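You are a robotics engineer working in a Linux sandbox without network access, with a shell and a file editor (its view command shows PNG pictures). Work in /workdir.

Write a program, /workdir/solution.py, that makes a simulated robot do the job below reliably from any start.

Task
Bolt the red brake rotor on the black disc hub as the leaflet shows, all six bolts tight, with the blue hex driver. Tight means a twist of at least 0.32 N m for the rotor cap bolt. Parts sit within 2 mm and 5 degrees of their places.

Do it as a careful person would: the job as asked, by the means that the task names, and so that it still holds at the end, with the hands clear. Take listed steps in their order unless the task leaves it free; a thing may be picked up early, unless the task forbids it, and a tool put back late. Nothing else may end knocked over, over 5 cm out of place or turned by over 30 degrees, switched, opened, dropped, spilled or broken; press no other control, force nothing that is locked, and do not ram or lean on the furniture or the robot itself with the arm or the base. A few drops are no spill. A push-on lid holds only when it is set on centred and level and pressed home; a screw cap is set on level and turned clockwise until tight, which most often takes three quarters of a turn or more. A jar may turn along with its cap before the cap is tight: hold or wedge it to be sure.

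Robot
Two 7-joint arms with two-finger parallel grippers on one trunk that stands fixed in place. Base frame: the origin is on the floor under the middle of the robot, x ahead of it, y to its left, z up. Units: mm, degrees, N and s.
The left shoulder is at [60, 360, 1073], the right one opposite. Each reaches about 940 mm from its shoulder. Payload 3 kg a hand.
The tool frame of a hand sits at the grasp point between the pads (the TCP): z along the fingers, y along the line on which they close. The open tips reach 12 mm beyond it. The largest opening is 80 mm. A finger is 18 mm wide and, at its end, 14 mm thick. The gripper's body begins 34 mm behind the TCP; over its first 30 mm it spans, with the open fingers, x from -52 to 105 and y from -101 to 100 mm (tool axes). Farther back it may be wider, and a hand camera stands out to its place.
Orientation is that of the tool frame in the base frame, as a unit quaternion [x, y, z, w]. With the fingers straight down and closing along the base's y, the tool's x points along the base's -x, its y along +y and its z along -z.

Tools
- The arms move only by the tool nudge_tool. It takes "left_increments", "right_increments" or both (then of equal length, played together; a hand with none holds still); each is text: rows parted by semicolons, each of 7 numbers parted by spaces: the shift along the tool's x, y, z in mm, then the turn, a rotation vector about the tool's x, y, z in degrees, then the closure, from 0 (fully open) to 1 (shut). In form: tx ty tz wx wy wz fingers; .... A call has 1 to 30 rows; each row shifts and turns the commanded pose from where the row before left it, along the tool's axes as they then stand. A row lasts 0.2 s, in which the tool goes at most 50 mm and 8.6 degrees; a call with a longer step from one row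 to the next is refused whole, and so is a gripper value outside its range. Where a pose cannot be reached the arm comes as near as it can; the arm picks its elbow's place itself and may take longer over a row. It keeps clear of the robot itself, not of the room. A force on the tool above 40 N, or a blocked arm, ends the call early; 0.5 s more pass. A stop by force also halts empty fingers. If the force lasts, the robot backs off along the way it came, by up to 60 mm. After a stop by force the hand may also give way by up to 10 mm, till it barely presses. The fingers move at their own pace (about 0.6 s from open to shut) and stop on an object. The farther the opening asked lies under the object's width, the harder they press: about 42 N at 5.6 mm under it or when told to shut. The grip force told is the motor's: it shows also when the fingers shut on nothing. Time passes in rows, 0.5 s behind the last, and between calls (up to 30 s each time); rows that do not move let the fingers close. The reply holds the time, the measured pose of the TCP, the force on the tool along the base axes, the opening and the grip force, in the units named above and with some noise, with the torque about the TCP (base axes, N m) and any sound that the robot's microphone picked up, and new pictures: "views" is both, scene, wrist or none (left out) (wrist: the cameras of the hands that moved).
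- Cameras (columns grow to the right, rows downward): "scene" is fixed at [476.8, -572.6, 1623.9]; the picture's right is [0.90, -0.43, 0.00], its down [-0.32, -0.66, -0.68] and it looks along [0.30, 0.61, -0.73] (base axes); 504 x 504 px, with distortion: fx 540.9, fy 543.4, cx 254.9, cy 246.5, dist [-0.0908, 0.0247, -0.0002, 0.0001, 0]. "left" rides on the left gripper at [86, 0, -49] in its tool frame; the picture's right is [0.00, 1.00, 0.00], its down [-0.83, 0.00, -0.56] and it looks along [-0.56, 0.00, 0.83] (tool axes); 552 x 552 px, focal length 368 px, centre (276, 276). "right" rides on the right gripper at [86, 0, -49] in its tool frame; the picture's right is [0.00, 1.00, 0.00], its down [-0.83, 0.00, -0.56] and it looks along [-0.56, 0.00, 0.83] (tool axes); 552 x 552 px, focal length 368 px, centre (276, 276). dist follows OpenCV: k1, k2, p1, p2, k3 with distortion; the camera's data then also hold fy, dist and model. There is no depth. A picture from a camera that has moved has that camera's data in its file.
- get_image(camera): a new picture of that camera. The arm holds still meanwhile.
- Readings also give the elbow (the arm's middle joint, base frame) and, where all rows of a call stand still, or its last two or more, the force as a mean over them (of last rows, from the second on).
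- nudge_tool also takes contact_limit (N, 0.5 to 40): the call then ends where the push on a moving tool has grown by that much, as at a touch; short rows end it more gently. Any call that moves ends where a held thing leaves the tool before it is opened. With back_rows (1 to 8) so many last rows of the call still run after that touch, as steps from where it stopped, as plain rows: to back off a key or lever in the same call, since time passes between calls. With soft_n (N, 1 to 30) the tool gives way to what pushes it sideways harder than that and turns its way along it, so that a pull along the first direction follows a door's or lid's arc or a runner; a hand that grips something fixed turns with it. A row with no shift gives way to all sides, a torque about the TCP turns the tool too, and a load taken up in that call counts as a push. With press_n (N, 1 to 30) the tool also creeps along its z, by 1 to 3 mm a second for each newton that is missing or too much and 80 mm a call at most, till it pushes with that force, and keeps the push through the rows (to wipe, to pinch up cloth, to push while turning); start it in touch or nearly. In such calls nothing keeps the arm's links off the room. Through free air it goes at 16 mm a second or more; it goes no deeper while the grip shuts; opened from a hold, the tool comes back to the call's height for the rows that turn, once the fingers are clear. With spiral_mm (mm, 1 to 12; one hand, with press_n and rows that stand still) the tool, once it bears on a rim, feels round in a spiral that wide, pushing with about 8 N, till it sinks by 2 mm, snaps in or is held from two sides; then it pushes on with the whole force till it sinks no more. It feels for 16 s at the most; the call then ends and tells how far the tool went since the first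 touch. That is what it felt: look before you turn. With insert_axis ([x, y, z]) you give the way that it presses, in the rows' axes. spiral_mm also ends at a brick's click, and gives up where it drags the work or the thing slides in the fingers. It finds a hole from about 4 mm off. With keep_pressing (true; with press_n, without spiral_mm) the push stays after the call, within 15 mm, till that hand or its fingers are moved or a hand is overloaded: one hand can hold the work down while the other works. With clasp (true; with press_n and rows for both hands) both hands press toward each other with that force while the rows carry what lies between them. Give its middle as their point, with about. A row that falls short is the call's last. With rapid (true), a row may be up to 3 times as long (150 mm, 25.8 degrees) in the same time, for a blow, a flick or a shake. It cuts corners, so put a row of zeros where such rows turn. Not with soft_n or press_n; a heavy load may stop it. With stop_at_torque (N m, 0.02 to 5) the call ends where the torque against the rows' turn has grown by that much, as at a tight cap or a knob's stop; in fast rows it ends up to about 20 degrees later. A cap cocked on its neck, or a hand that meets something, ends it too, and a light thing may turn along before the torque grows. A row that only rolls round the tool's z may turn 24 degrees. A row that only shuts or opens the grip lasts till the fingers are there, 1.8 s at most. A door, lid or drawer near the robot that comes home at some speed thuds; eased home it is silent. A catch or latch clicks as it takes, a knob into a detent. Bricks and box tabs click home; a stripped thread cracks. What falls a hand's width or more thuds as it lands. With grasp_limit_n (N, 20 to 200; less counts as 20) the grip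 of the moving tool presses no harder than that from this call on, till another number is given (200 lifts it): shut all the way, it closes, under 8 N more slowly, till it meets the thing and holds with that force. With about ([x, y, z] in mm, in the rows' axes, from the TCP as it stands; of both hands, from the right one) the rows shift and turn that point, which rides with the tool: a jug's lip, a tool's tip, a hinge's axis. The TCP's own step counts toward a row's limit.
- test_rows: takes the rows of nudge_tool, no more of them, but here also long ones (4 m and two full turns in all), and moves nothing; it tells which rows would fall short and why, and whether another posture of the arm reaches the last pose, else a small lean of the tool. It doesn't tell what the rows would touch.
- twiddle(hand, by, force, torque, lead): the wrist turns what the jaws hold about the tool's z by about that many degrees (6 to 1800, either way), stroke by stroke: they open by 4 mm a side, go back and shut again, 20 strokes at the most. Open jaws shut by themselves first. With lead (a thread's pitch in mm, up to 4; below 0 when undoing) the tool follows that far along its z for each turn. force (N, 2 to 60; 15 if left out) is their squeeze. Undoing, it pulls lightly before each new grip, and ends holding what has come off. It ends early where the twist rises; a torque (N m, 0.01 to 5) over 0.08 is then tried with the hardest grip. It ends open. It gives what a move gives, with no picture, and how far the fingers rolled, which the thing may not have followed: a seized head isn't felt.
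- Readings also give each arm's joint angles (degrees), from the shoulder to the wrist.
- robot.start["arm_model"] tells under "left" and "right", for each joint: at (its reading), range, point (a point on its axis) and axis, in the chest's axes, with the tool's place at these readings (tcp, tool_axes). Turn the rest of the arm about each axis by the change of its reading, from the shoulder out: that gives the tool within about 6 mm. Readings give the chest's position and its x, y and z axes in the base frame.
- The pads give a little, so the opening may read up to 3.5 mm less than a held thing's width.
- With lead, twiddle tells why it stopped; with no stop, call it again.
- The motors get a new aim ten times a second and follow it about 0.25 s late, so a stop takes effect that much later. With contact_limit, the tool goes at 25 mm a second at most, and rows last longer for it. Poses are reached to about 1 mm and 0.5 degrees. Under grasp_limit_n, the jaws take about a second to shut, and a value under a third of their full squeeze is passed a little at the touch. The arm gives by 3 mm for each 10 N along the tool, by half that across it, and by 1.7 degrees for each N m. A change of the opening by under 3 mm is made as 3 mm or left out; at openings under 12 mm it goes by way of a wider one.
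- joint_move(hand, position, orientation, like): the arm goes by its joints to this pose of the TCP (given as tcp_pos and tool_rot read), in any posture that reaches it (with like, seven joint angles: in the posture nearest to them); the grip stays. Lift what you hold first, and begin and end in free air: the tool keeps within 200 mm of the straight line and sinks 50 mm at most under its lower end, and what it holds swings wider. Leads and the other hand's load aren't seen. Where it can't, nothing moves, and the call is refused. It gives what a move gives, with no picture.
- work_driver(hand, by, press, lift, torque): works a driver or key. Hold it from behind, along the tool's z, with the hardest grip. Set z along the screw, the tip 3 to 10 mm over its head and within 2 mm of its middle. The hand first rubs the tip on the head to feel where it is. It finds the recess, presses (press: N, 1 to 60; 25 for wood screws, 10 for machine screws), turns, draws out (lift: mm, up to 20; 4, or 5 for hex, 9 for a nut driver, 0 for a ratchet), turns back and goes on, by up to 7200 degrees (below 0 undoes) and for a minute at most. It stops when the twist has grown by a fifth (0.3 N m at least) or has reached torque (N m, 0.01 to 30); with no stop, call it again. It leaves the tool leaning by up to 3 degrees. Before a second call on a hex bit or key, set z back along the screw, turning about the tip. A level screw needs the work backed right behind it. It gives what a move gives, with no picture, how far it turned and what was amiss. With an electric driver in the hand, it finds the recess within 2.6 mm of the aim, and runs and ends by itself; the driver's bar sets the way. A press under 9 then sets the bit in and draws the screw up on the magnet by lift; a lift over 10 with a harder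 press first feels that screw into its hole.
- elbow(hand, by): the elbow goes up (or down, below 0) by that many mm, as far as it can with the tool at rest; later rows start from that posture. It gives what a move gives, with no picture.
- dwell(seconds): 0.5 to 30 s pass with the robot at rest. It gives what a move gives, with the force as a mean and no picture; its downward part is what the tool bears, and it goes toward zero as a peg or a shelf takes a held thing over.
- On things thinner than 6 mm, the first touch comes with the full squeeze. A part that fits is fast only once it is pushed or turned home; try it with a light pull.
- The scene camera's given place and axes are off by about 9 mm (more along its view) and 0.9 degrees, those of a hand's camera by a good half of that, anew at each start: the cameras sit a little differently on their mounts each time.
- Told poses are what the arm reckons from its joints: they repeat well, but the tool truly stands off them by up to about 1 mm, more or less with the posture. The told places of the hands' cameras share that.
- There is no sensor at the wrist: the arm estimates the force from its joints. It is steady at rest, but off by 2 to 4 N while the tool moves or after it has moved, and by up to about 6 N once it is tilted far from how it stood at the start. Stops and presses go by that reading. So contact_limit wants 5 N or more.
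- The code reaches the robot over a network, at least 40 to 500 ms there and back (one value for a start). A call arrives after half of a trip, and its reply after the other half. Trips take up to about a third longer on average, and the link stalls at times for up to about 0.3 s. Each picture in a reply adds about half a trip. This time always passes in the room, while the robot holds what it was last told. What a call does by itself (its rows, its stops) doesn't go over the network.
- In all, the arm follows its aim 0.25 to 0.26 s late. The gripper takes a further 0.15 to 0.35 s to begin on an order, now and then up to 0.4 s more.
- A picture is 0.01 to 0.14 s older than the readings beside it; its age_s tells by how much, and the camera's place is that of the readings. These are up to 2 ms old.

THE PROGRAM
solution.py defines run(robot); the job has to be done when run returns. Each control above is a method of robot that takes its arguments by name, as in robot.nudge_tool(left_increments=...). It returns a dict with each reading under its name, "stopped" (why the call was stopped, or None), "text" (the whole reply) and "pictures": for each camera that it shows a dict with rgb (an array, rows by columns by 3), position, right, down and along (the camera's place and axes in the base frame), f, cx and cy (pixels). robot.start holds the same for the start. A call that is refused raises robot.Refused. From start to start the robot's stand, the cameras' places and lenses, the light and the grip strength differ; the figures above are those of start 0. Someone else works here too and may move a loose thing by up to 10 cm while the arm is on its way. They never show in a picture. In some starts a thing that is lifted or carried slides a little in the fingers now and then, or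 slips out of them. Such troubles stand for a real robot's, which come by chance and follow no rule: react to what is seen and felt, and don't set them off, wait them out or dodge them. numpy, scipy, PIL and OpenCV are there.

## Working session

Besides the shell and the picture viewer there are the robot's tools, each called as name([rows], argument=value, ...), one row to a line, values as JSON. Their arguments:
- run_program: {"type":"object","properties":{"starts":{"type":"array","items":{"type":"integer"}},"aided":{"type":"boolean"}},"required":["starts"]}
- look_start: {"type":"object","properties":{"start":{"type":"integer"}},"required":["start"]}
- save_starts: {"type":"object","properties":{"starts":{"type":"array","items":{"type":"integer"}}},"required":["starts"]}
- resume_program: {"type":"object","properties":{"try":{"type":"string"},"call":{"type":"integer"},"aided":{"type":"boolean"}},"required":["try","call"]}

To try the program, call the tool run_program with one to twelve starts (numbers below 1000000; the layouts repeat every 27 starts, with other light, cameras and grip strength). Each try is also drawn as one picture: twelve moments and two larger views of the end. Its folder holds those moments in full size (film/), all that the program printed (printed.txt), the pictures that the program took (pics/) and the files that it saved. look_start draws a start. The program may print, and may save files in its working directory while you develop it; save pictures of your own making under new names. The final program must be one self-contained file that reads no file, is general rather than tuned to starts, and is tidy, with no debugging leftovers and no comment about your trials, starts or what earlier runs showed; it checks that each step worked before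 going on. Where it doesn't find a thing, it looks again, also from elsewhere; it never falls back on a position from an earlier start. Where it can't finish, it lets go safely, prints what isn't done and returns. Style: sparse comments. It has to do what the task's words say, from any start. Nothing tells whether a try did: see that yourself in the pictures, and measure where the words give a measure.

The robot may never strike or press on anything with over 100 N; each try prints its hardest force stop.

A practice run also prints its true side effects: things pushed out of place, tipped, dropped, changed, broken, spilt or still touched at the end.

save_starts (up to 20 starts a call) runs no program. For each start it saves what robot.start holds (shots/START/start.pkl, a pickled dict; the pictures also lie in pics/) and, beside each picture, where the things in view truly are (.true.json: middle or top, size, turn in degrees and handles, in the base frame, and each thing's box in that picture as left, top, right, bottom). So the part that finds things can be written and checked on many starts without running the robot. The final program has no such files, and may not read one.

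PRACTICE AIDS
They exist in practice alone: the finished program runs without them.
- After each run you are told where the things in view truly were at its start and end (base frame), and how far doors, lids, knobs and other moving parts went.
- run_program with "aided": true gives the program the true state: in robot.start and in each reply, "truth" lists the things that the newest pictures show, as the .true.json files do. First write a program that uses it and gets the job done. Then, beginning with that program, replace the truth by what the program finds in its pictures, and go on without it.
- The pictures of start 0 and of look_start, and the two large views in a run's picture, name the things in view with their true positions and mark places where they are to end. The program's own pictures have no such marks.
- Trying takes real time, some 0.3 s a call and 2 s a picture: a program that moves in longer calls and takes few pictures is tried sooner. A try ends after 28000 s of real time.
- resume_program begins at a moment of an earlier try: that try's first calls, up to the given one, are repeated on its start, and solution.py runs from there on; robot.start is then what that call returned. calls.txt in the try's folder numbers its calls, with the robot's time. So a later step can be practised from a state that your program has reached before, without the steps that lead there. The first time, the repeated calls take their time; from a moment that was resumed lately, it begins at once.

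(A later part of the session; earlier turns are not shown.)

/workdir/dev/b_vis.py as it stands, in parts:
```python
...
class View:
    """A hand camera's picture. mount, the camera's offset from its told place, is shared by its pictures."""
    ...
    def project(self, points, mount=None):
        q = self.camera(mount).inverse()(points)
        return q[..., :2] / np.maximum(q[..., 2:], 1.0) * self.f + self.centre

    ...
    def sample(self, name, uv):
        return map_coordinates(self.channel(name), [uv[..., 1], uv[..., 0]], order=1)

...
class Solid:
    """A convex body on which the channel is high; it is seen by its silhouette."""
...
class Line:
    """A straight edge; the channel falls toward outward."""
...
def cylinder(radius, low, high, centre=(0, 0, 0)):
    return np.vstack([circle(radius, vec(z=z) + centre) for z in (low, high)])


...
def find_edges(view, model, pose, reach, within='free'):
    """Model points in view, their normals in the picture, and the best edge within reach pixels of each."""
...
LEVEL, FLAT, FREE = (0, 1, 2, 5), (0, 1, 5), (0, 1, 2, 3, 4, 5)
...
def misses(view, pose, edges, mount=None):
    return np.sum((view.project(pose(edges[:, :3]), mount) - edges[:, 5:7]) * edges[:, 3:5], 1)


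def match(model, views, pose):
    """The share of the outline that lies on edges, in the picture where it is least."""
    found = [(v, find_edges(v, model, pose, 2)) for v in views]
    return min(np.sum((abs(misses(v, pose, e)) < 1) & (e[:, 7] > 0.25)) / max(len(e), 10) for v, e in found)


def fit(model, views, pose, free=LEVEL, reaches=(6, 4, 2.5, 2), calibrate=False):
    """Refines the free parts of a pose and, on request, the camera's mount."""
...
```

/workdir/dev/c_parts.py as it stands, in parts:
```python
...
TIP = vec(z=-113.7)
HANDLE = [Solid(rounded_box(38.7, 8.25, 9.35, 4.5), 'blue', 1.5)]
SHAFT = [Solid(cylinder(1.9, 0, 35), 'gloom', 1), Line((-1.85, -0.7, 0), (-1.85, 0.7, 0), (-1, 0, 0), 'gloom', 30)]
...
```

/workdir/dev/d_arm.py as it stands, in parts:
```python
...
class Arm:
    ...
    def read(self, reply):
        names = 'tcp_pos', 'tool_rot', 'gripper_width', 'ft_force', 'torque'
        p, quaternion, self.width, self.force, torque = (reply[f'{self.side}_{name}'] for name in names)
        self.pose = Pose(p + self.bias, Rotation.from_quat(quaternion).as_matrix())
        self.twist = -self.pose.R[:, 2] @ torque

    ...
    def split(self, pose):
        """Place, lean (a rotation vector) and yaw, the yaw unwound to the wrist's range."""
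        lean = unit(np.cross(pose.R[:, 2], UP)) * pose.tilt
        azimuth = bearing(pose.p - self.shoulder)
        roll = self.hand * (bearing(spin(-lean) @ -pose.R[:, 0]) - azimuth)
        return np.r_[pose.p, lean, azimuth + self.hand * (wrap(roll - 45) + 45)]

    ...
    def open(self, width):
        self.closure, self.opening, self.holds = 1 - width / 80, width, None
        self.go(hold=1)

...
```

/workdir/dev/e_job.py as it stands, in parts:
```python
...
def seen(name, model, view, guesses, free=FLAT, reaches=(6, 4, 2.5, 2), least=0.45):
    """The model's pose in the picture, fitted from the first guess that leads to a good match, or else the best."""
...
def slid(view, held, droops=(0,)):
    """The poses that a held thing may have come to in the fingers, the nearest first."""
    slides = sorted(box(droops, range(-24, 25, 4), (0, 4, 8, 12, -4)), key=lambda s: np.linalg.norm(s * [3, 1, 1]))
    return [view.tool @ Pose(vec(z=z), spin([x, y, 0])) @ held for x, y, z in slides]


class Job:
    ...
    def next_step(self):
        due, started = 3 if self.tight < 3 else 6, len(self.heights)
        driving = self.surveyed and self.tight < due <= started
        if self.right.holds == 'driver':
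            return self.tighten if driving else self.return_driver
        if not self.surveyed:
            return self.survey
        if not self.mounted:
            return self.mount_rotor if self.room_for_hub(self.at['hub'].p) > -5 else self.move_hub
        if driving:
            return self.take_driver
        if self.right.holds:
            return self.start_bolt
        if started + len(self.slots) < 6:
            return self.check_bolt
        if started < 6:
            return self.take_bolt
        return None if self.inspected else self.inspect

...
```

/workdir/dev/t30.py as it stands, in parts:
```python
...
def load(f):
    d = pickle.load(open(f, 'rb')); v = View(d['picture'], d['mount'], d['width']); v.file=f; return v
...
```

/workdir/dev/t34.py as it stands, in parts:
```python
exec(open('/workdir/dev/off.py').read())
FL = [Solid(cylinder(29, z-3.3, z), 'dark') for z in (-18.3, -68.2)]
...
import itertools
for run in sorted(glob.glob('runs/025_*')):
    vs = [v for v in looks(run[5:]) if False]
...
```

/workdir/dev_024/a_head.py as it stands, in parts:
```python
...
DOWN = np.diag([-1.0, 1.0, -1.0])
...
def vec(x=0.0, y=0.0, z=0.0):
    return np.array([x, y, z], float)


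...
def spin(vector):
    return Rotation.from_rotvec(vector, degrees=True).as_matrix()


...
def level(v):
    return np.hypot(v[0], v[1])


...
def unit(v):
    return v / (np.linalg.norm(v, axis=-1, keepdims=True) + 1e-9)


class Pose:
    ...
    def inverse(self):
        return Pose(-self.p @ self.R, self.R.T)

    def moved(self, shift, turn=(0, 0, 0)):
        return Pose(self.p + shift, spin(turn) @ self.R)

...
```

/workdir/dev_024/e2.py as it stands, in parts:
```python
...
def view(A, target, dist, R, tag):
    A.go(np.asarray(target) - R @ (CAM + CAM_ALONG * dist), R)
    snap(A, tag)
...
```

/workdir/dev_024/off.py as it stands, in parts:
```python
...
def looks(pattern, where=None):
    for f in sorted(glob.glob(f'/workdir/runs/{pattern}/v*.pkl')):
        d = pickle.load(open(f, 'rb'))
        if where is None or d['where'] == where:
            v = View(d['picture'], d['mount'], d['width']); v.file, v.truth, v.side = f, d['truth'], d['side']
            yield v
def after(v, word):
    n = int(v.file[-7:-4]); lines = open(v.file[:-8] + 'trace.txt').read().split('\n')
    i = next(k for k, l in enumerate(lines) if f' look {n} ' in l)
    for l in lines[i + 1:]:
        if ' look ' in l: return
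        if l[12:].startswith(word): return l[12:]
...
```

```bash
cd /workdir; cat > dev/t35.py <<'E'
exec(open('/workdir/dev/off.py').read())
import time
S=[]
def dbg(*a):
    if a[0]=='seen': S.append('%.2f/%d' % (a[3], a[-1]))
BIT = [Solid(cylinder(1.9, 0, 35, TIP), 'gloom', 1), Line(TIP + (-1.85, -0.7, 0), TIP + (-1.85, 0.7, 0), (-1, 0, 0), 'gloom', 20)]
DRIVER = HANDLE + BIT
rng = np.random.default_rng(0)
for run in sorted(glob.glob('runs/025_*')):
    held = None
    for v in looks(run[5:]):
        d = pickle.load(open(v.file,'rb'))
        if not (16 < v.opening < 18 and v.side == 'right' and d['where'] in ('take_driver','tighten','return_driver')): continue
        if d['where'] == 'take_driver':
            held = Pose(vec(), DOWN); print(run[-8:])
        held = v.tool.inverse() @ seen('driver', DRIVER, v, slid(v, held), FREE, (4, 3, 2), 0.66)
        old = after(v, 'driver <')
        s = S.pop()
        wrong = Pose(vec(z=rng.uniform(-8,2)), spin([0, rng.uniform(-10,10), 0])) @ held
        t0=time.time()
        try:
            h2 = v.tool.inverse() @ seen('driver', DRIVER, v, slid(v, wrong), FREE, (4, 3, 2), 0.66)
            r = h2(TIP) - held(TIP)
        except Trouble: r = 'FAIL'
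        print('  ', held(TIP), '%.2f' % held.tilt, s, 'old', old[old.index('['):], '| wrong', wrong(TIP)-held(TIP), '->', r, S.pop(), '%.1fs' % (time.time()-t0))
E
python3 dev/t35.py
```

```text
start100
   [ -0.41   0.22 112.67] 0.39 0.97/0 old [ -0.43   0.21 112.76] | wrong [-9.04 -0.   -2.03] -> [-5.4   0.01 -0.18] 0.79/0 0.1s
   [ -0.32   0.24 112.69] 0.37 0.88/0 old [  0.03   0.25 111.97] | wrong [-18.92  -0.    -9.25] -> [-9.72  0.08 -3.45] 0.81/7 0.7s
   [  0.31   0.13 112.54] 0.10 0.81/0 old [  0.65   0.15 111.89] | wrong [16.16  0.   -1.08] -> [0.02 0.   0.  ] 0.81/9 0.6s
   [  1.54   0.11 112.41] 0.58 0.88/0 old [  1.9    0.14 111.74] | wrong [ 8.99  0.   -2.42] -> [ 0.03  0.   -0.03] 0.88/1 0.1s
   [  1.76   0.19 112.03] 0.47 0.96/0 old [  1.77   0.19 112.04] | wrong [16.93  0.   -4.12] -> [ 0.81 -0.   -0.42] 0.83/0 0.0s
start100
   [  0.31  -0.09 112.7 ] 0.28 0.97/0 old [  0.27  -0.09 112.79] | wrong [-19.47   0.    -1.48] -> [-1.88  0.01  0.05] 0.82/11 0.7s
   [  0.49   0.04 112.66] 0.22 0.85/0 old [  0.8    0.05 112.03] | wrong [-18.27   0.    -0.84] -> [-0.01 -0.    0.  ] 0.85/11 0.5s
   [  1.35   0.25 112.42] 0.15 0.81/0 old [  1.76   0.26 111.6 ] | wrong [-12.71  -0.    -1.27] -> [-0.02 -0.   -0.  ] 0.81/11 0.4s
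   [  1.84   0.2  112.39] 0.23 0.88/0 old [  2.17   0.23 111.71] | wrong [ 1.63 -0.    0.59] -> [ 0. -0. -0.] 0.88/0 0.0s
   [  2.9    0.32 112.15] 0.51 0.98/0 old [  2.94   0.31 112.08] | wrong [-3.03  0.   -4.97] -> [-2.5   0.   -0.15] 0.81/0 0.0s
start101
   [  0.88   0.52 112.31] 0.29 0.91/0 old [  0.93   0.52 112.25] | wrong [-14.69   0.    -8.57] -> [-13.58  -0.11  -3.17] 0.79/2 0.1s
   [  0.96   0.43 112.3 ] 0.27 0.98/0 old [  1.07   0.43 112.08] | wrong [ 5.77 -0.   -1.49] -> [ 2.29  0.15 -0.43] 0.85/0 0.0s
   [  1.72   0.3  112.21] 0.34 0.97/0 old [  1.83   0.32 112.05] | wrong [-4.56  0.   -1.87] -> [-3.8   0.02 -0.06] 0.83/0 0.0s
   [  2.12   0.25 112.03] 0.18 0.93/0 old [  2.2    0.27 111.89] | wrong [18.69  0.    0.04] -> [ 2.21 -0.04  1.02] 0.80/9 0.4s
   [  2.92  -0.05 111.93] 0.44 0.85/0 old [  3.11  -0.06 111.58] | wrong [ 5.87  0.   -1.45] -> [-9.38  0.23 -2.3 ] 0.78/64 5.0s
   [  3.6    0.11 111.5 ] 0.43 0.98/0 old [  3.65   0.11 111.43] | wrong [-4.32  0.   -1.06] -> [-3.45  0.   -0.07] 0.86/0 0.0s
   [  3.94   0.15 110.97] 0.32 0.96/0 old [  4.     0.16 110.9 ] | wrong [ 8.56  0.   -7.28] -> [ 0.19 -0.01 -0.32] 0.89/1 0.1s
start101
   [ -0.8    0.08 112.91] 0.30 0.95/0 old [ -0.73   0.08 112.85] | wrong [-7.47  0.   -3.05] -> [-5.73 -0.    0.15] 0.82/0 0.0s
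   [ -0.75   0.03 112.99] 0.30 0.92/0 old [ -0.65   0.04 112.86] | wrong [15.32  0.   -4.08] -> [ 2.87 -0.14 -0.49] 0.82/1 0.1s
   [ -0.12  -0.07 112.55] 0.37 0.90/0 old [ -0.01  -0.06 112.37] | wrong [-5.58  0.    1.2 ] -> [ 1.92 -0.14  1.08] 0.81/4 0.2s
   [  0.49   0.03 112.31] 0.30 0.98/0 old [  0.57   0.03 112.18] | wrong [-6.98 -0.   -2.47] -> [-5.23  0.03 -0.13] 0.79/0 0.1s
   [  0.5    0.14 112.31] 0.31 0.98/0 old [  0.57   0.14 112.2 ] | wrong [-6.35 -0.   -2.21] -> [-4.46 -0.02 -0.07] 0.81/0 0.1s
   [  1.29   0.09 111.84] 0.08 0.96/0 old [  1.38   0.09 111.71] | wrong [15.18  0.   -5.3 ] -> [ 0.18 -0.   -0.3 ] 0.90/1 0.1s
start102
   [ -0.35  -0.31 113.64] 0.68 0.98/0 old [ -0.46  -0.31 113.88] | wrong [ 4.89  0.   -5.82] -> [ 0.39  0.01 -0.68] 0.83/0 0.0s
   [ -0.04  -0.29 113.64] 0.55 0.83/0 old [ -9.68  -0.08 113.32] | wrong [13.17  0.   -7.92] -> [-7.65  0.16 -0.46] 0.84/9 0.5s
   [ -1.34  -0.05 114.  ] 0.96 0.90/0 old [-10.89   0.06 111.88] | wrong [-10.35   0.    -0.72] -> [-9.56  0.15 -2.06] 0.81/0 0.0s
   [  0.47   0.42 113.66] 0.35 0.81/0 old [-12.67   0.23 113.56] | wrong [-17.45   0.    -0.51] -> [-7.82 -0.2  -0.62] 0.85/4 0.2s
   [ -0.2    0.39 113.85] 0.55 0.90/0 old [-13.33   0.26 113.62] | wrong [-13.86  -0.    -5.51] -> [-21.14  -0.28  -7.52] 0.82/1 0.2s
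   [ -0.21   0.3  113.88] 0.51 0.94/0 old [-12.6    0.21 113.62] | wrong [11.76  0.   -4.08] -> [ 0.13  0.02 -0.22] 0.89/1 0.2s
start105
   [ -0.52  -0.18 113.6 ] 0.48 0.93/0 old [ -0.48  -0.18 113.55] | wrong [-17.68   0.    -7.16] -> [-13.11  -0.32  -3.89] 0.85/0 0.0s
   [ -0.7   -0.09 114.04] 0.40 0.90/0 old [ -0.72  -0.1  114.07] | wrong [-11.98   0.    -4.66] -> [ 0.91  0.06 -1.92] 0.80/11 0.5s
   [ -0.7   -0.06 113.52] 0.45 0.92/0 old [ -0.73  -0.07 113.6 ] | wrong [ 3.18  0.   -7.12] -> [ 1.58  0.12 -3.29] 0.82/0 0.1s
   [ -0.49   0.1  113.44] 0.34 0.93/0 old [ -0.53   0.08 113.53] | wrong [ 6.81  0.   -5.19] -> [-0.08 -0.04 -0.01] 0.92/2 0.1s
   [ -0.1    0.36 113.54] 0.34 0.77/64 old [ -0.15   0.33 113.65] | wrong [17.45  0.   -7.34] -> [ 0.01  0.   -0.02] 0.76/64 3.6s
   [ -0.06  -0.14 112.55] 0.52 0.94/0 old [ -0.12  -0.14 112.67] | wrong [-15.45   0.    -5.42] -> [-8.88 -0.14 -2.99] 0.78/4 0.2s
   [ -0.41  -0.37 111.75] 0.60 0.95/0 old [ -0.36  -0.37 111.68] | wrong [16.61  0.   -2.89] -> [ 1.25  0.1  -3.  ] 0.83/6 0.3s
start106
   [ -0.17  -0.9  113.8 ] 0.46 0.94/0 old [ -0.17  -0.9  113.81] | wrong [17.98  0.   -5.  ] -> [ 1.09  0.1  -2.05] 0.86/9 0.4s
   [ -0.22  -0.56 113.9 ] 0.29 0.93/0 old [ -0.28  -0.58 114.02] | wrong [-2.97  0.   -3.05] -> [-5.19 -0.07 -1.38] 0.92/0 0.0s
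   [ -0.25  -0.02 113.53] 0.04 0.91/0 old [ -0.29  -0.07 113.6 ] | wrong [19.53  0.   -3.45] -> [2.81 0.05 0.31] 0.78/9 0.4s
   [  0.21  -0.08 113.08] 0.20 0.94/0 old [  0.18  -0.09 113.15] | wrong [-1.58  0.    1.48] -> [-1.04 -0.06  1.98] 0.84/0 0.0s
   [  0.58   0.48 112.64] 0.25 0.94/0 old [  0.6    0.42 112.64] | wrong [-0.1  -0.   -0.42] -> [-0.  0.  0.] 0.95/0 0.0s
start107
   [ -0.4    0.   113.58] 0.39 0.95/0 old [ -0.33   0.01 113.52] | wrong [11.31  0.   -3.23] -> [ 0.03  0.   -0.02] 0.94/1 0.1s
   [ -0.69   0.   114.18] 0.29 0.98/0 old [ -0.69   0.01 114.19] | wrong [ 9.34  0.   -4.18] -> [-0.    0.   -0.02] 0.97/1 0.1s
   [  0.19   0.18 114.01] 0.06 0.93/0 old [  0.2    0.16 114.03] | wrong [17.13  0.   -2.21] -> [-0.01 -0.    0.  ] 0.93/9 0.4s
   [  0.4   -0.08 113.74] 0.20 0.98/0 old [  0.41  -0.08 113.73] | wrong [ 9.08  0.   -7.25] -> [ 1.26  0.09 -2.39] 0.80/1 0.1s
   [  1.07   0.53 113.2 ] 0.25 0.96/0 old [  1.11   0.52 113.14] | wrong [18.39  0.   -0.41] -> [-0.46 -0.02 -0.08] 0.80/8 0.4s
start107
   [  0.15  -0.45 112.79] 0.39 0.93/0 old [  0.21  -0.43 112.7 ] | wrong [14.28  0.   -8.78] -> [ 2.8   0.24 -5.22] 0.87/1 0.1s
   [ -0.15  -0.44 113.4 ] 0.31 0.91/0 old [ -0.15  -0.43 113.45] | wrong [18.02  0.    0.39] -> [-0.05 -0.    0.02] 0.91/9 0.3s
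   [  0.16  -0.26 113.14] 0.18 0.91/0 old [  0.18  -0.27 113.12] | wrong [18.58  0.   -8.08] -> [-4.42 -0.13 -0.65] 0.81/23 0.8s
   [  0.6    0.1  112.65] 0.19 0.98/0 old [  0.59   0.09 112.69] | wrong [12.65  0.    0.12] -> [-0.07 -0.06  0.05] 0.98/1 0.1s
   [  1.31  -0.13 112.17] 0.16 0.95/0 old [  1.34  -0.13 112.13] | wrong [-10.47   0.    -3.57] -> [-9.61 -0.44 -2.88] 0.79/0 0.0s
start109
   [  0.19   0.02 112.37] 0.33 0.97/0 old [  0.25   0.02 112.26] | wrong [16.55  0.   -1.24] -> [0.41 0.04 0.03] 0.96/1 0.2s
   [  0.03   0.07 112.74] 0.28 0.94/0 old [ -0.02   0.06 112.86] | wrong [ 1.53  0.   -5.35] -> [ 0.23  0.02 -0.42] 0.89/0 0.0s
   [ -0.45   0.08 112.64] 0.31 0.90/0 old [ -0.46   0.08 112.67] | wrong [16.89 -0.   -4.78] -> [ 0.06  0.01 -0.1 ] 0.88/9 0.3s
   [  0.32   0.09 112.54] 0.07 0.86/0 old [  0.3    0.08 112.63] | wrong [ 9.1   0.   -7.99] -> [ 0.06  0.   -0.1 ] 0.82/5 0.2s
   [ -0.33  -0.   112.54] 0.16 0.96/0 old [ -0.39  -0.02 112.57] | wrong [-18.44  -0.    -3.43] -> [-18.23  -1.87  -6.37] 0.79/3 0.1s
   [ -0.1    0.11 111.78] 0.07 0.97/0 old [  0.     0.1  111.61] | wrong [-18.79   0.    -2.42] -> [-18.98  -1.87  -6.64] 0.85/3 0.2s
start109
   [ -0.01  -0.   112.36] 0.31 0.96/0 old [  0.1   -0.   112.17] | wrong [ 0.5   0.   -0.42] -> [-0. -0.  0.] 0.96/0 0.0s
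   [ -0.2   -0.05 112.81] 0.27 0.90/0 old [ -0.2   -0.06 112.81] | wrong [-17.02   0.    -0.03] -> [-0.01  0.01  0.03] 0.90/11 0.4s
   [  0.61  -0.07 112.34] 0.21 0.85/0 old [  0.48  -0.09 112.59] | wrong [-16.93   0.    -0.78] -> [-16.63  -1.64  -5.78] 0.80/3 0.2s
   [  1.38   0.02 112.45] 0.08 0.94/0 old [  1.37   0.01 112.49] | wrong [-2.74  0.   -4.56] -> [-2.68 -0.26 -0.59] 0.89/0 0.0s
   [  2.08  -0.06 111.66] 0.43 0.98/0 old [  2.17  -0.06 111.49] | wrong [2.42 0.   1.59] -> [-0.01  0.    0.03] 0.98/0 0.0s
start110
   [ -0.12   0.06 113.  ] 0.36 0.95/0 old [ -0.17   0.06 113.11] | wrong [-10.18   0.    -5.88] -> [-5.75 -0.09 -0.06] 0.82/7 0.3s
   [ -0.34   0.1  113.4 ] 0.34 0.97/0 old [ -0.3    0.11 113.35] | wrong [-10.83   0.     0.33] -> [-10.74  -0.14  -3.23] 0.80/3 0.1s
   [  0.23   0.03 113.21] 0.13 0.91/0 old [  0.3    0.05 113.09] | wrong [-8.36  0.   -7.05] -> [-14.22  -0.16  -4.4 ] 0.81/5 0.3s
   [  0.65   0.02 113.01] 0.10 0.97/0 old [  0.66   0.04 113.  ] | wrong [ 2.13  0.   -2.17] -> [-0.  0.  0.] 0.97/0 0.0s
   [  1.48   0.1  112.61] 0.07 0.95/0 old [  1.4    0.1  112.77] | wrong [2.38 0.   0.04] -> [0.01 0.   0.  ] 0.95/0 0.0s
start110
   [ -0.37   0.61 112.14] 0.65 0.96/0 old [ -0.41   0.59 112.21] | wrong [-3.41  0.   -5.18] -> [-2.87 -0.06 -0.01] 0.78/2 0.1s
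   [ -0.52   0.55 112.48] 0.62 0.97/0 old [ -0.49   0.56 112.43] | wrong [ 4.97 -0.    0.09] -> [3.04 0.11 0.08] 0.95/0 0.0s
   [ -0.56  -0.01 112.34] 0.37 0.88/0 old [ -0.5    0.03 112.26] | wrong [-5.12  0.    1.45] -> [-1.07 -0.04  1.99] 0.79/2 0.1s
   [  0.22   0.04 112.14] 0.05 0.97/0 old [  0.25   0.07 112.12] | wrong [ 3.68  0.   -2.54] -> [ 2.08 -0.04 -0.06] 0.83/0 0.0s
   [  0.48   0.1  111.96] 0.15 0.97/0 old [  0.48   0.13 111.99] | wrong [-13.82   0.    -0.31] -> [-15.11  -0.17  -4.93] 0.87/3 0.1s
   [  0.58   0.07 111.55] 0.05 0.96/0 old [  0.54   0.08 111.65] | wrong [15.9  -0.   -5.16] -> [ 1.43  0.17 -3.16] 0.87/1 0.1s
start111
   [  0.04   0.21 113.29] 0.51 0.96/0 old [  0.03   0.2  113.35] | wrong [12.73  0.   -8.29] -> [ 1.87  0.11 -3.45] 0.79/1 0.1s
   [ -0.03   0.21 113.39] 0.54 0.95/0 old [  0.2    0.23 112.98] | wrong [13.03  0.   -4.59] -> [ 2.93  0.04 -0.5 ] 0.84/1 0.1s
   [  0.95   0.53 113.1 ] 0.33 0.87/0 old [  1.17   0.56 112.68] | wrong [-5.33  0.   -7.98] -> [-0. -0.  0.] 0.87/15 0.5s
   [  1.67   0.33 112.97] 0.34 0.95/0 old [  2.01   0.36 112.37] | wrong [ 6.01  0.   -7.46] -> [ 2.23  0.12 -4.17] 0.79/0 0.0s
   [  1.88   0.36 112.75] 0.43 0.96/0 old [  1.87   0.36 112.79] | wrong [ 7.96  0.   -5.68] -> [ 0.99  0.05 -1.85] 0.80/1 0.1s
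start111
   [  0.7    0.3  113.16] 0.22 0.96/0 old [  0.66   0.29 113.24] | wrong [-14.7    0.     0.57] -> [-2.62 -0.09 -0.  ] 0.82/4 0.2s
   [  0.72   0.23 113.13] 0.21 0.96/0 old [  0.97   0.25 112.68] | wrong [-17.34   0.    -0.58] -> [-15.65  -0.36  -5.06] 0.80/3 0.1s
   [  1.91   0.03 113.07] 0.29 0.87/0 old [  2.19   0.05 112.55] | wrong [-2.77  0.   -4.18] -> [-1.45 -0.02  2.73] 0.76/64 2.4s
   [  2.59   0.41 113.12] 0.40 0.96/0 old [  2.94   0.43 112.45] | wrong [18.69 -0.   -5.1 ] -> [ 6.31  0.06 -1.08] 0.80/1 0.1s
   [  3.05   0.14 112.84] 0.48 0.96/0 old [  3.02   0.15 112.93] | wrong [-7.53  0.   -0.29] -> [-0. -0. -0.] 0.96/4 0.1s
5_start2
   [ -7.14   0.05 113.64] 3.22 0.79/1 old [-10.93   0.01 114.27] | wrong [14.42  0.   -5.31] -> [ 6.36 -0.23  0.02] 0.78/10 0.4s
   [-22.65   0.2  104.63] 12.40 0.75/64 old [-13.27   0.15 112.64] | wrong [0.39 0.   0.9 ] -> [-0.1   0.   -0.06] 0.75/64 4.1s
   [ -7.25  -0.06 113.25] 3.41 0.79/19 old [-23.63  -0.11 111.23] | wrong [19.58  0.   -5.  ] -> [ 6.37 -0.31  0.32] 0.78/5 0.2s
```

```bash
cd /workdir; cat > dev/t36.py <<'E'
exec(open('/workdir/dev/off.py').read())
def load(f):
    d = pickle.load(open(f, 'rb')); v = View(d['picture'], d['mount'], d['width']); v.file=f; return v
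for f in ('025_start2/v056','025_start2/v057','025_start2/v058','025_start102/v053','025_start102/v054'):
    v = load(f'runs/{f}.pkl')
    h = v.tool @ Pose(vec(), DOWN)
    h = fit(HANDLE, [v], h, (0,1,2))
    xs = np.arange(8,-8,-.5)
    print(f, v.tool.inverse() @ h)
    print(' ', v.sample('light', v.project(h(TIP + np.outer(xs-1.85,(1,0,0))))).round().astype(int))
    ys = np.arange(-5,5.1,.5)
    print(' ', v.sample('light', v.project(h(TIP + vec(z=3) + np.outer(ys,(0,1,0))))).round().astype(int))
    e = find_edges(v, SHAFT[1:], h @ Pose(TIP), 6); print('  ', misses(v, h @ Pose(TIP), e)[::6], e[::6,7])
E
python3 dev/t36.py
```

```text
025_start2/v056 <1.06 0.10 -0.44 y-180.00 t0.00>
  [ 29  29  29  29  28  28  28  28  28  28  29  32  42  63  85 103 113 117 118 117 117 117 117 118 118 119 119 116 106  87  64  44]
  [115 116 116 116 115 111  95  69  44  32  28  28  37  61  90 109 116 118 120 120 121]
   [2.72 2.68 2.65 2.67 2.8 ] [1. 1. 1. 1. 1.]
025_start2/v057 <0.80 0.09 -0.35 y-180.00 t0.00>
  [24 24 24 24 24 24 24 24 23 23 23 24 27 34 43 53 58 58 52 43 32 22 14  9  7  6  7 10 15 23 34 50]
  [34 37 42 46 47 45 40 32 25 22 23 26 32 44 59 70 76 78 79 80 81]
   [2.17 2.12 2.09 2.09 2.13] [1. 1. 1. 1. 1.]
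025_start2/v058 <1.06 0.10 -0.47 y-180.00 t0.00>
  [ 30  30  30  30  31  31  30  30  30  30  30  33  44  68  94 114 126 131 132 132 132 132 132 133 133 133 133 132 131 132 132 132]
  [127 127 125 118 103  83  62  46  37  33  30  30  43  73 104 122 128 130 130 130 129]
   [3.03 2.75 2.69 2.7  2.84] [1. 1. 1. 1. 1.]
025_start102/v053 <1.74 0.00 -0.65 y180.00 t0.00>
  [ 23  23  22  21  21  22  22  23  23  22  22  26  37  63  88 102 107 105 103 101 100 100 101 103 103  99  85  60  34  22  20  16]
  [102 102 101 100 101  90  58  31  25  25  22  21  33  65  94 104 105 107 107 107 108]
   [2.75 2.67 2.74 3.3  3.45] [1. 1. 1. 1. 1.]
025_start102/v054 <1.51 -0.06 -0.47 y180.00 t0.00>
  [ 26  25  24  23  23  22  20  19  20  21  22  22  25  37  54  71  79  81  83  89 103 119 127 117  88  64  59  61  62  58  51  46]
  [ 58  58  65  80  95 100  81  46  19  15  21  23  28  52  78  80  69  63  62  61  59]
   [2.2  2.27 2.21 2.17 2.22] [1. 1. 1. 1. 1.]
```

```bash
cd /workdir; cat > dev/t35.py <<'E'
exec(open('/workdir/dev/off.py').read())
import time
S=[]
def dbg(*a):
    if a[0]=='seen': S.append('%.2f/%d' % (a[3], a[-1]))
SHAFT = [Solid(cylinder(1.65, 0, 35), 'gloom', 1), Line((-1.75, -0.7, 0), (-1.75, 0.7, 0), (-1, 0, 0), 'gloom', 30)]
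ALONG = np.arange(25, -35, -0.25)
def find_tip(view, handle):
    light = view.sample('log', view.project(handle(TIP + np.outer(ALONG, vec(1)))))
    start = np.argmin(light[:40])
    end = start + np.argmax(light[start:] > light[start] + 0.5)
    return fit(SHAFT, [view], handle @ Pose(TIP + vec(ALONG[end] + 1.75)), (0, 1), (3, 2)).p
def see(view, held):
    leaned = handle = seen('driver', HANDLE, view, slid(view, held), (0, 1, 2))
    for k in range(4):
        lean = np.degrees(np.cross(unit(find_tip(view, handle) - handle.p), handle.R[:, 2]))
        again = fit(HANDLE, [view], handle.moved(0, lean), (0, 1, 2))
        if level(lean) > 1.2 and match(HANDLE, [view], again) <= match(HANDLE, [view], handle):
            S[-1] += ' rej%d %.1f' % (k, level(lean)); break
        leaned, handle = handle.moved(0, lean), again
        if level(lean) < 0.3: break
    return view.tool.inverse() @ leaned
rng = np.random.default_rng(0)
errs=[]
for run in sorted(glob.glob('runs/025_*')):
    held = None
    for v in looks(run[5:]):
        d = pickle.load(open(v.file,'rb'))
        if not (16 < v.opening < 18 and v.side == 'right' and d['where'] in ('take_driver','tighten','return_driver')): continue
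        if d['where'] == 'take_driver':
            held = Pose(vec(), DOWN); print(run[-8:])
        held = see(v, held)
        old = after(v, 'driver <')
        s = S.pop()
        wrong = Pose(vec(z=rng.uniform(-8,2)), spin([0, rng.uniform(-10,10), 0])) @ held
        t0=time.time()
        try:
            h2 = see(v, wrong)
            r = h2(TIP) - held(TIP); errs.append(np.linalg.norm(r))
        except Trouble: r = 'FAIL'; errs.append(99)
        w = S.pop()
        o = np.array(old[old.index('[')+1:-1].split(), float)
        if errs[-1] > 1 or 'rej' in s or np.linalg.norm(o - held(TIP)) > 0.5:
            print('  ', held(TIP), '%.2f' % held.tilt, s, 'old', o, '| wrong', wrong(TIP)-held(TIP), '->', r, w, '%.1fs' % (time.time()-t0))
print(np.sort(errs))
E
python3 dev/t35.py
```

```text
start100
start100
start101
start101
start102
   [ -0.    -0.48 113.6 ] 0.58 0.96/0 rej0 4.9 old [ -9.68  -0.08 113.32] | wrong [13.16  0.   -7.92] -> [13.06 -0.03 -4.35] 0.63/0 rej0 10.7 0.2s
   [ -0.04  -0.3  113.65] 0.58 0.89/0 rej0 1.6 old [-10.89   0.06 111.88] | wrong [-10.33   0.    -0.6 ] -> [ 3.86  0.26 -1.15] 0.59/0 0.2s
   [  0.6    0.16 113.62] 0.28 0.88/0 old [-12.67   0.23 113.56] | wrong [-17.44   0.    -0.49] -> [-0.02  0.01 -0.01] 0.63/4 0.7s
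   [  0.02   0.18 113.62] 0.56 0.89/0 old [-13.33   0.26 113.62] | wrong [-13.84  -0.    -5.48] -> [-0.17  0.02  0.32] 0.80/4 0.5s
   [ -0.11   0.17 113.93] 0.43 0.92/0 old [-12.6    0.21 113.62] | wrong [11.76  0.   -4.09] -> [ 0.1  -0.01 -0.16] 0.71/0 0.2s
start105
   [  0.43   0.37 112.65] 0.27 0.90/0 rej0 2.0 old [ -0.12  -0.14 112.67] | wrong [-15.47  -0.    -5.36] -> [-3.76 -0.46 -0.37] 0.62/0 0.1s
start106
   [ -0.2   -0.12 113.64] 0.12 0.88/0 old [ -0.29  -0.07 113.6 ] | wrong [19.55  0.   -3.46] -> [14.28  0.44 -0.13] 0.62/5 rej0 7.5 0.2s
start107
start107
   [  0.36  -0.43 112.68] 0.36 0.88/0 old [  0.21  -0.43 112.7 ] | wrong [14.26  0.   -8.81] -> [ 2.67  0.2  -4.98] 0.60/1 0.2s
start109
   [ -0.39  -0.04 112.79] 0.17 0.87/0 old [ -0.39  -0.02 112.57] | wrong [-18.48   0.    -3.44] -> [-18.17  -0.01  -6.26] 0.80/0 rej0 10.9 0.2s
   [  0.13   0.12 111.61] 0.11 0.94/0 old [  0.     0.1  111.61] | wrong [-18.77   0.    -2.38] -> [-31.85  -1.02  -8.7 ] 0.76/3 rej1 9.4 0.6s
start109
   [ -0.05  -0.09 112.79] 0.25 0.91/0 old [ -0.2   -0.06 112.81] | wrong [-17.02   0.    -0.01] -> [-16.71  -0.04  -5.58] 0.76/3 rej0 10.3 0.4s
   [  0.63   0.01 112.55] 0.11 0.86/0 old [  0.48  -0.09 112.59] | wrong [-16.97   0.    -0.78] -> [-16.67   0.01  -5.44] 0.75/3 rej0 10.2 0.3s
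start110
start110
start111
start111
   [  2.33   0.22 112.56] 0.31 0.73/0 old [  2.19   0.05 112.55] | wrong [-2.76  0.   -4.17] -> [-3.08 -0.06 -0.43] 0.77/0 rej0 1.6 0.1s
5_start2
   [ -0.73   0.11 113.67] 0.54 0.88/0 old [-10.93   0.01 114.27] | wrong [14.38  0.   -6.12] -> [ 0.03 -0.01 -0.08] 0.70/1 0.3s
   [ -0.42   0.14 113.4 ] 0.49 0.95/0 old [-13.27   0.15 112.64] | wrong [0.42 0.   0.81] -> [ 0.01  0.01 -0.04] 0.95/0 0.1s
   [ -0.66   0.01 113.53] 0.64 0.96/0 old [-23.63  -0.11 111.23] | wrong [19.53  0.   -6.13] -> [-0.1  -0.06  0.04] 0.69/1 0.2s
[ 0.    0.    0.01  0.01  0.01  0.01  0.01  0.01  0.01  0.01  0.01  0.01  0.01  0.01  0.01  0.01  0.01  0.01  0.02  0.02  0.02  0.02  0.02  0.02  0.02  0.02  0.02  0.02  0.02  0.03  0.03  0.03  0.03  0.04  0.04  0.04
  0.04  0.04  0.04  0.04  0.05  0.05  0.05  0.05  0.05  0.05  0.06  0.06  0.06  0.06  0.06  0.06  0.06  0.07  0.07  0.07  0.08  0.08  0.08  0.09  0.09  0.1   0.1   0.11  0.11  0.12  0.12  0.14  0.14  0.15  0.16  0.16
  0.19  0.2   0.36  0.43  3.11  3.81  4.04  5.65 13.76 14.29 17.54 17.62 19.22 33.04]
```

```bash
cd /workdir; python3 - <<'E'
s=open('dev/t35.py').read()
a=s.index('def find_tip'); b=s.index('rng =')
s=s[:a]+'''def shaft_end(view, handle):
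    along = np.arange(25, -35, -0.25)
    light = view.sample('log', view.project(handle(TIP + np.outer(along, vec(1)))))
    return along[np.argmax(light > np.median(light[:40]) + 0.5)] + 1.75
def see(view, held):
    for _ in range(3):
        handle = seen('driver', HANDLE, view, slid(view, held), (0, 1, 2))
        tips = [fit(SHAFT, [view], handle @ Pose(TIP + vec(x)), (0, 1), (4, 2)).p for x in (0, shaft_end(view, handle))]
        poses = [handle.moved(0, np.degrees(np.cross(unit(tip - handle.p), handle.R[:, 2]))) for tip in tips]
        scores = [match(HANDLE, [view], fit(HANDLE, [view], pose, (0, 1, 2))) for pose in poses]
        held = view.tool.inverse() @ poses[int(scores[1] > scores[0] + 0.06)]
        if scores[1] > scores[0] + 0.06: S[-1] += ' rej'
    S[-3:] = [' '.join(S[-3:])]
    return held
'''+s[b:]
open('dev/t35.py','w').write(s)
E
python3 dev/t35.py
```

```text
start100
start100
   [  1.87   0.35 111.62] 0.24 0.79/0 0.77/0 0.77/0 old [  1.76   0.26 111.6 ] | wrong [-12.62   0.    -1.21] -> [-3.69  0.1  -0.17] 0.71/4 0.78/0 0.77/0 0.4s
start101
   [  1.08   0.51 112.23] 0.27 0.82/0 0.82/0 0.82/0 old [  0.93   0.52 112.25] | wrong [-14.69   0.    -8.54] -> [-24.04   0.52  -7.69] 0.62/1 0.63/0 0.63/0 0.3s
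   [  3.78   0.09 111.43] 0.48 0.97/0 0.95/0 0.95/0 old [  3.65   0.11 111.43] | wrong [-4.32  0.   -1.05] -> [-3.49  0.02 -0.15] 0.83/0 0.98/0 0.97/0 0.3s
start101
start102
   [  0.11  -0.13 113.57] 0.50 0.94/0 0.98/0 0.98/0 old [ -9.68  -0.08 113.32] | wrong [13.16  0.   -7.94] -> [-0.13  0.01  0.22] 0.62/0 rej 1.00/0 rej 0.94/0 0.3s
   [ -0.69   0.02 112.8 ] 1.09 0.89/0 0.72/0 0.74/0 old [-10.89   0.06 111.88] | wrong [-10.25   0.    -0.66] -> [-11.2    0.07   0.9 ] 0.58/0 0.68/0 0.68/0 0.4s
   [  0.54   0.19 113.69] 0.26 0.87/0 0.89/0 0.88/0 old [-12.67   0.23 113.56] | wrong [-17.46   0.    -0.5 ] -> [-0.09  0.03  0.15] 0.63/4 rej 0.86/0 0.89/0 0.4s
   [ -0.08   0.18 113.8 ] 0.51 0.88/0 0.88/0 0.88/0 old [-13.33   0.26 113.62] | wrong [-13.86  -0.    -5.5 ] -> [-0.06  0.02  0.1 ] 0.80/4 rej 0.89/0 0.89/0 0.4s
   [ -0.07   0.16 113.84] 0.46 0.94/0 0.93/0 0.93/0 old [-12.6    0.21 113.62] | wrong [11.75  0.   -4.1 ] -> [-0.09  0.03  0.16] 0.71/0 rej 0.82/0 0.91/0 0.4s
start105
   [ -0.6   -0.03 113.6 ] 0.39 0.80/0 0.80/0 0.80/0 old [ -0.73  -0.07 113.6 ] | wrong [ 3.19  0.   -7.12] -> [3.48 0.09 0.65] 0.61/2 0.77/0 0.77/0 0.5s
   [  0.03  -0.07 112.66] 0.44 0.90/0 0.88/0 0.88/0 old [ -0.12  -0.14 112.67] | wrong [-15.47   0.    -5.41] -> [-13.38  -0.02  -3.83] 0.64/0 0.64/0 0.64/0 0.3s
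start106
start107
start107
   [  0.37  -0.44 112.67] 0.37 0.88/0 0.88/0 0.88/0 old [  0.21  -0.43 112.7 ] | wrong [14.26  0.   -8.81] -> [ 2.66  0.22 -4.97] 0.60/1 0.61/0 0.61/0 0.3s
start109
   [  0.13   0.13 111.61] 0.09 0.94/0 0.94/0 0.94/0 old [  0.     0.1  111.61] | wrong [-18.77   0.    -2.37] -> [-19.48  -1.39  -5.88] 0.77/3 0.82/0 0.82/0 0.5s
start109
   [  0.7    0.03 112.46] 0.14 0.86/0 0.81/0 0.81/0 old [  0.48  -0.09 112.59] | wrong [-16.95   0.    -0.77] -> [-1.57 -1.84 -4.  ] 0.75/3 0.73/0 0.71/0 rej 0.4s
   [  1.51   0.01 112.49] 0.14 0.94/0 0.92/0 0.92/0 old [  1.37   0.01 112.49] | wrong [-2.74  0.   -4.55] -> [-2.81 -0.31 -0.42] 0.87/0 0.89/0 0.89/0 0.3s
start110
start110
   [  0.61   0.17 112.01] 0.27 1.00/0 1.00/0 1.00/0 old [  0.48   0.13 111.99] | wrong [-13.83   0.    -0.3 ] -> [-15.24  -0.7   -4.76] 0.76/3 0.76/0 0.76/0 0.4s
start111
   [  0.42   0.23 112.86] 0.57 0.75/0 0.84/0 0.76/0 old [  0.2    0.23 112.98] | wrong [12.96  0.   -4.64] -> [18.37  0.06 -0.71] 0.66/2 0.60/0 0.63/0 0.4s
start111
   [  3.09   0.45 112.43] 0.40 0.75/0 0.71/0 0.71/0 old [  2.94   0.43 112.45] | wrong [18.57 -0.   -5.17] -> [-2.74 -0.05 -0.16] 0.66/5 rej 0.81/0 0.80/0 0.9s
5_start2
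   [ -0.66   0.1  113.49] 0.65 0.88/0 0.96/0 0.93/0 old [-10.93   0.01 114.27] | wrong [14.35  0.   -6.13] -> [-0.04 -0.    0.04] 0.69/1 rej 0.92/0 0.93/0 0.6s
   [ -0.43   0.15 113.38] 0.51 0.95/0 0.95/0 0.95/0 old [-13.27   0.15 112.64] | wrong [0.42 0.   0.81] -> [ 0.  0. -0.] 0.95/0 0.95/0 0.95/0 0.6s
   [ -0.69  -0.05 113.57] 0.62 0.96/0 0.95/0 0.95/0 old [-23.63  -0.11 111.23] | wrong [19.53  0.   -6.13] -> [-0.12  0.02  0.12] 0.66/1 rej 0.84/0 0.95/0 0.4s
[ 0.    0.    0.    0.    0.    0.    0.01  0.01  0.01  0.01  0.01  0.01  0.01  0.01  0.01  0.01  0.01  0.01  0.01  0.02  0.02  0.02  0.02  0.02  0.02  0.02  0.02  0.02  0.02  0.02  0.02  0.02  0.02  0.02  0.03  0.03
  0.03  0.03  0.03  0.03  0.04  0.04  0.04  0.04  0.04  0.04  0.04  0.05  0.05  0.05  0.05  0.05  0.06  0.06  0.06  0.06  0.06  0.06  0.06  0.06  0.07  0.12  0.12  0.12  0.13  0.16  0.17  0.18  0.18  0.19  0.21  0.22
  0.26  2.75  2.86  3.49  3.54  3.69  4.68  5.64 11.23 13.92 15.99 18.38 20.4  25.25]
```

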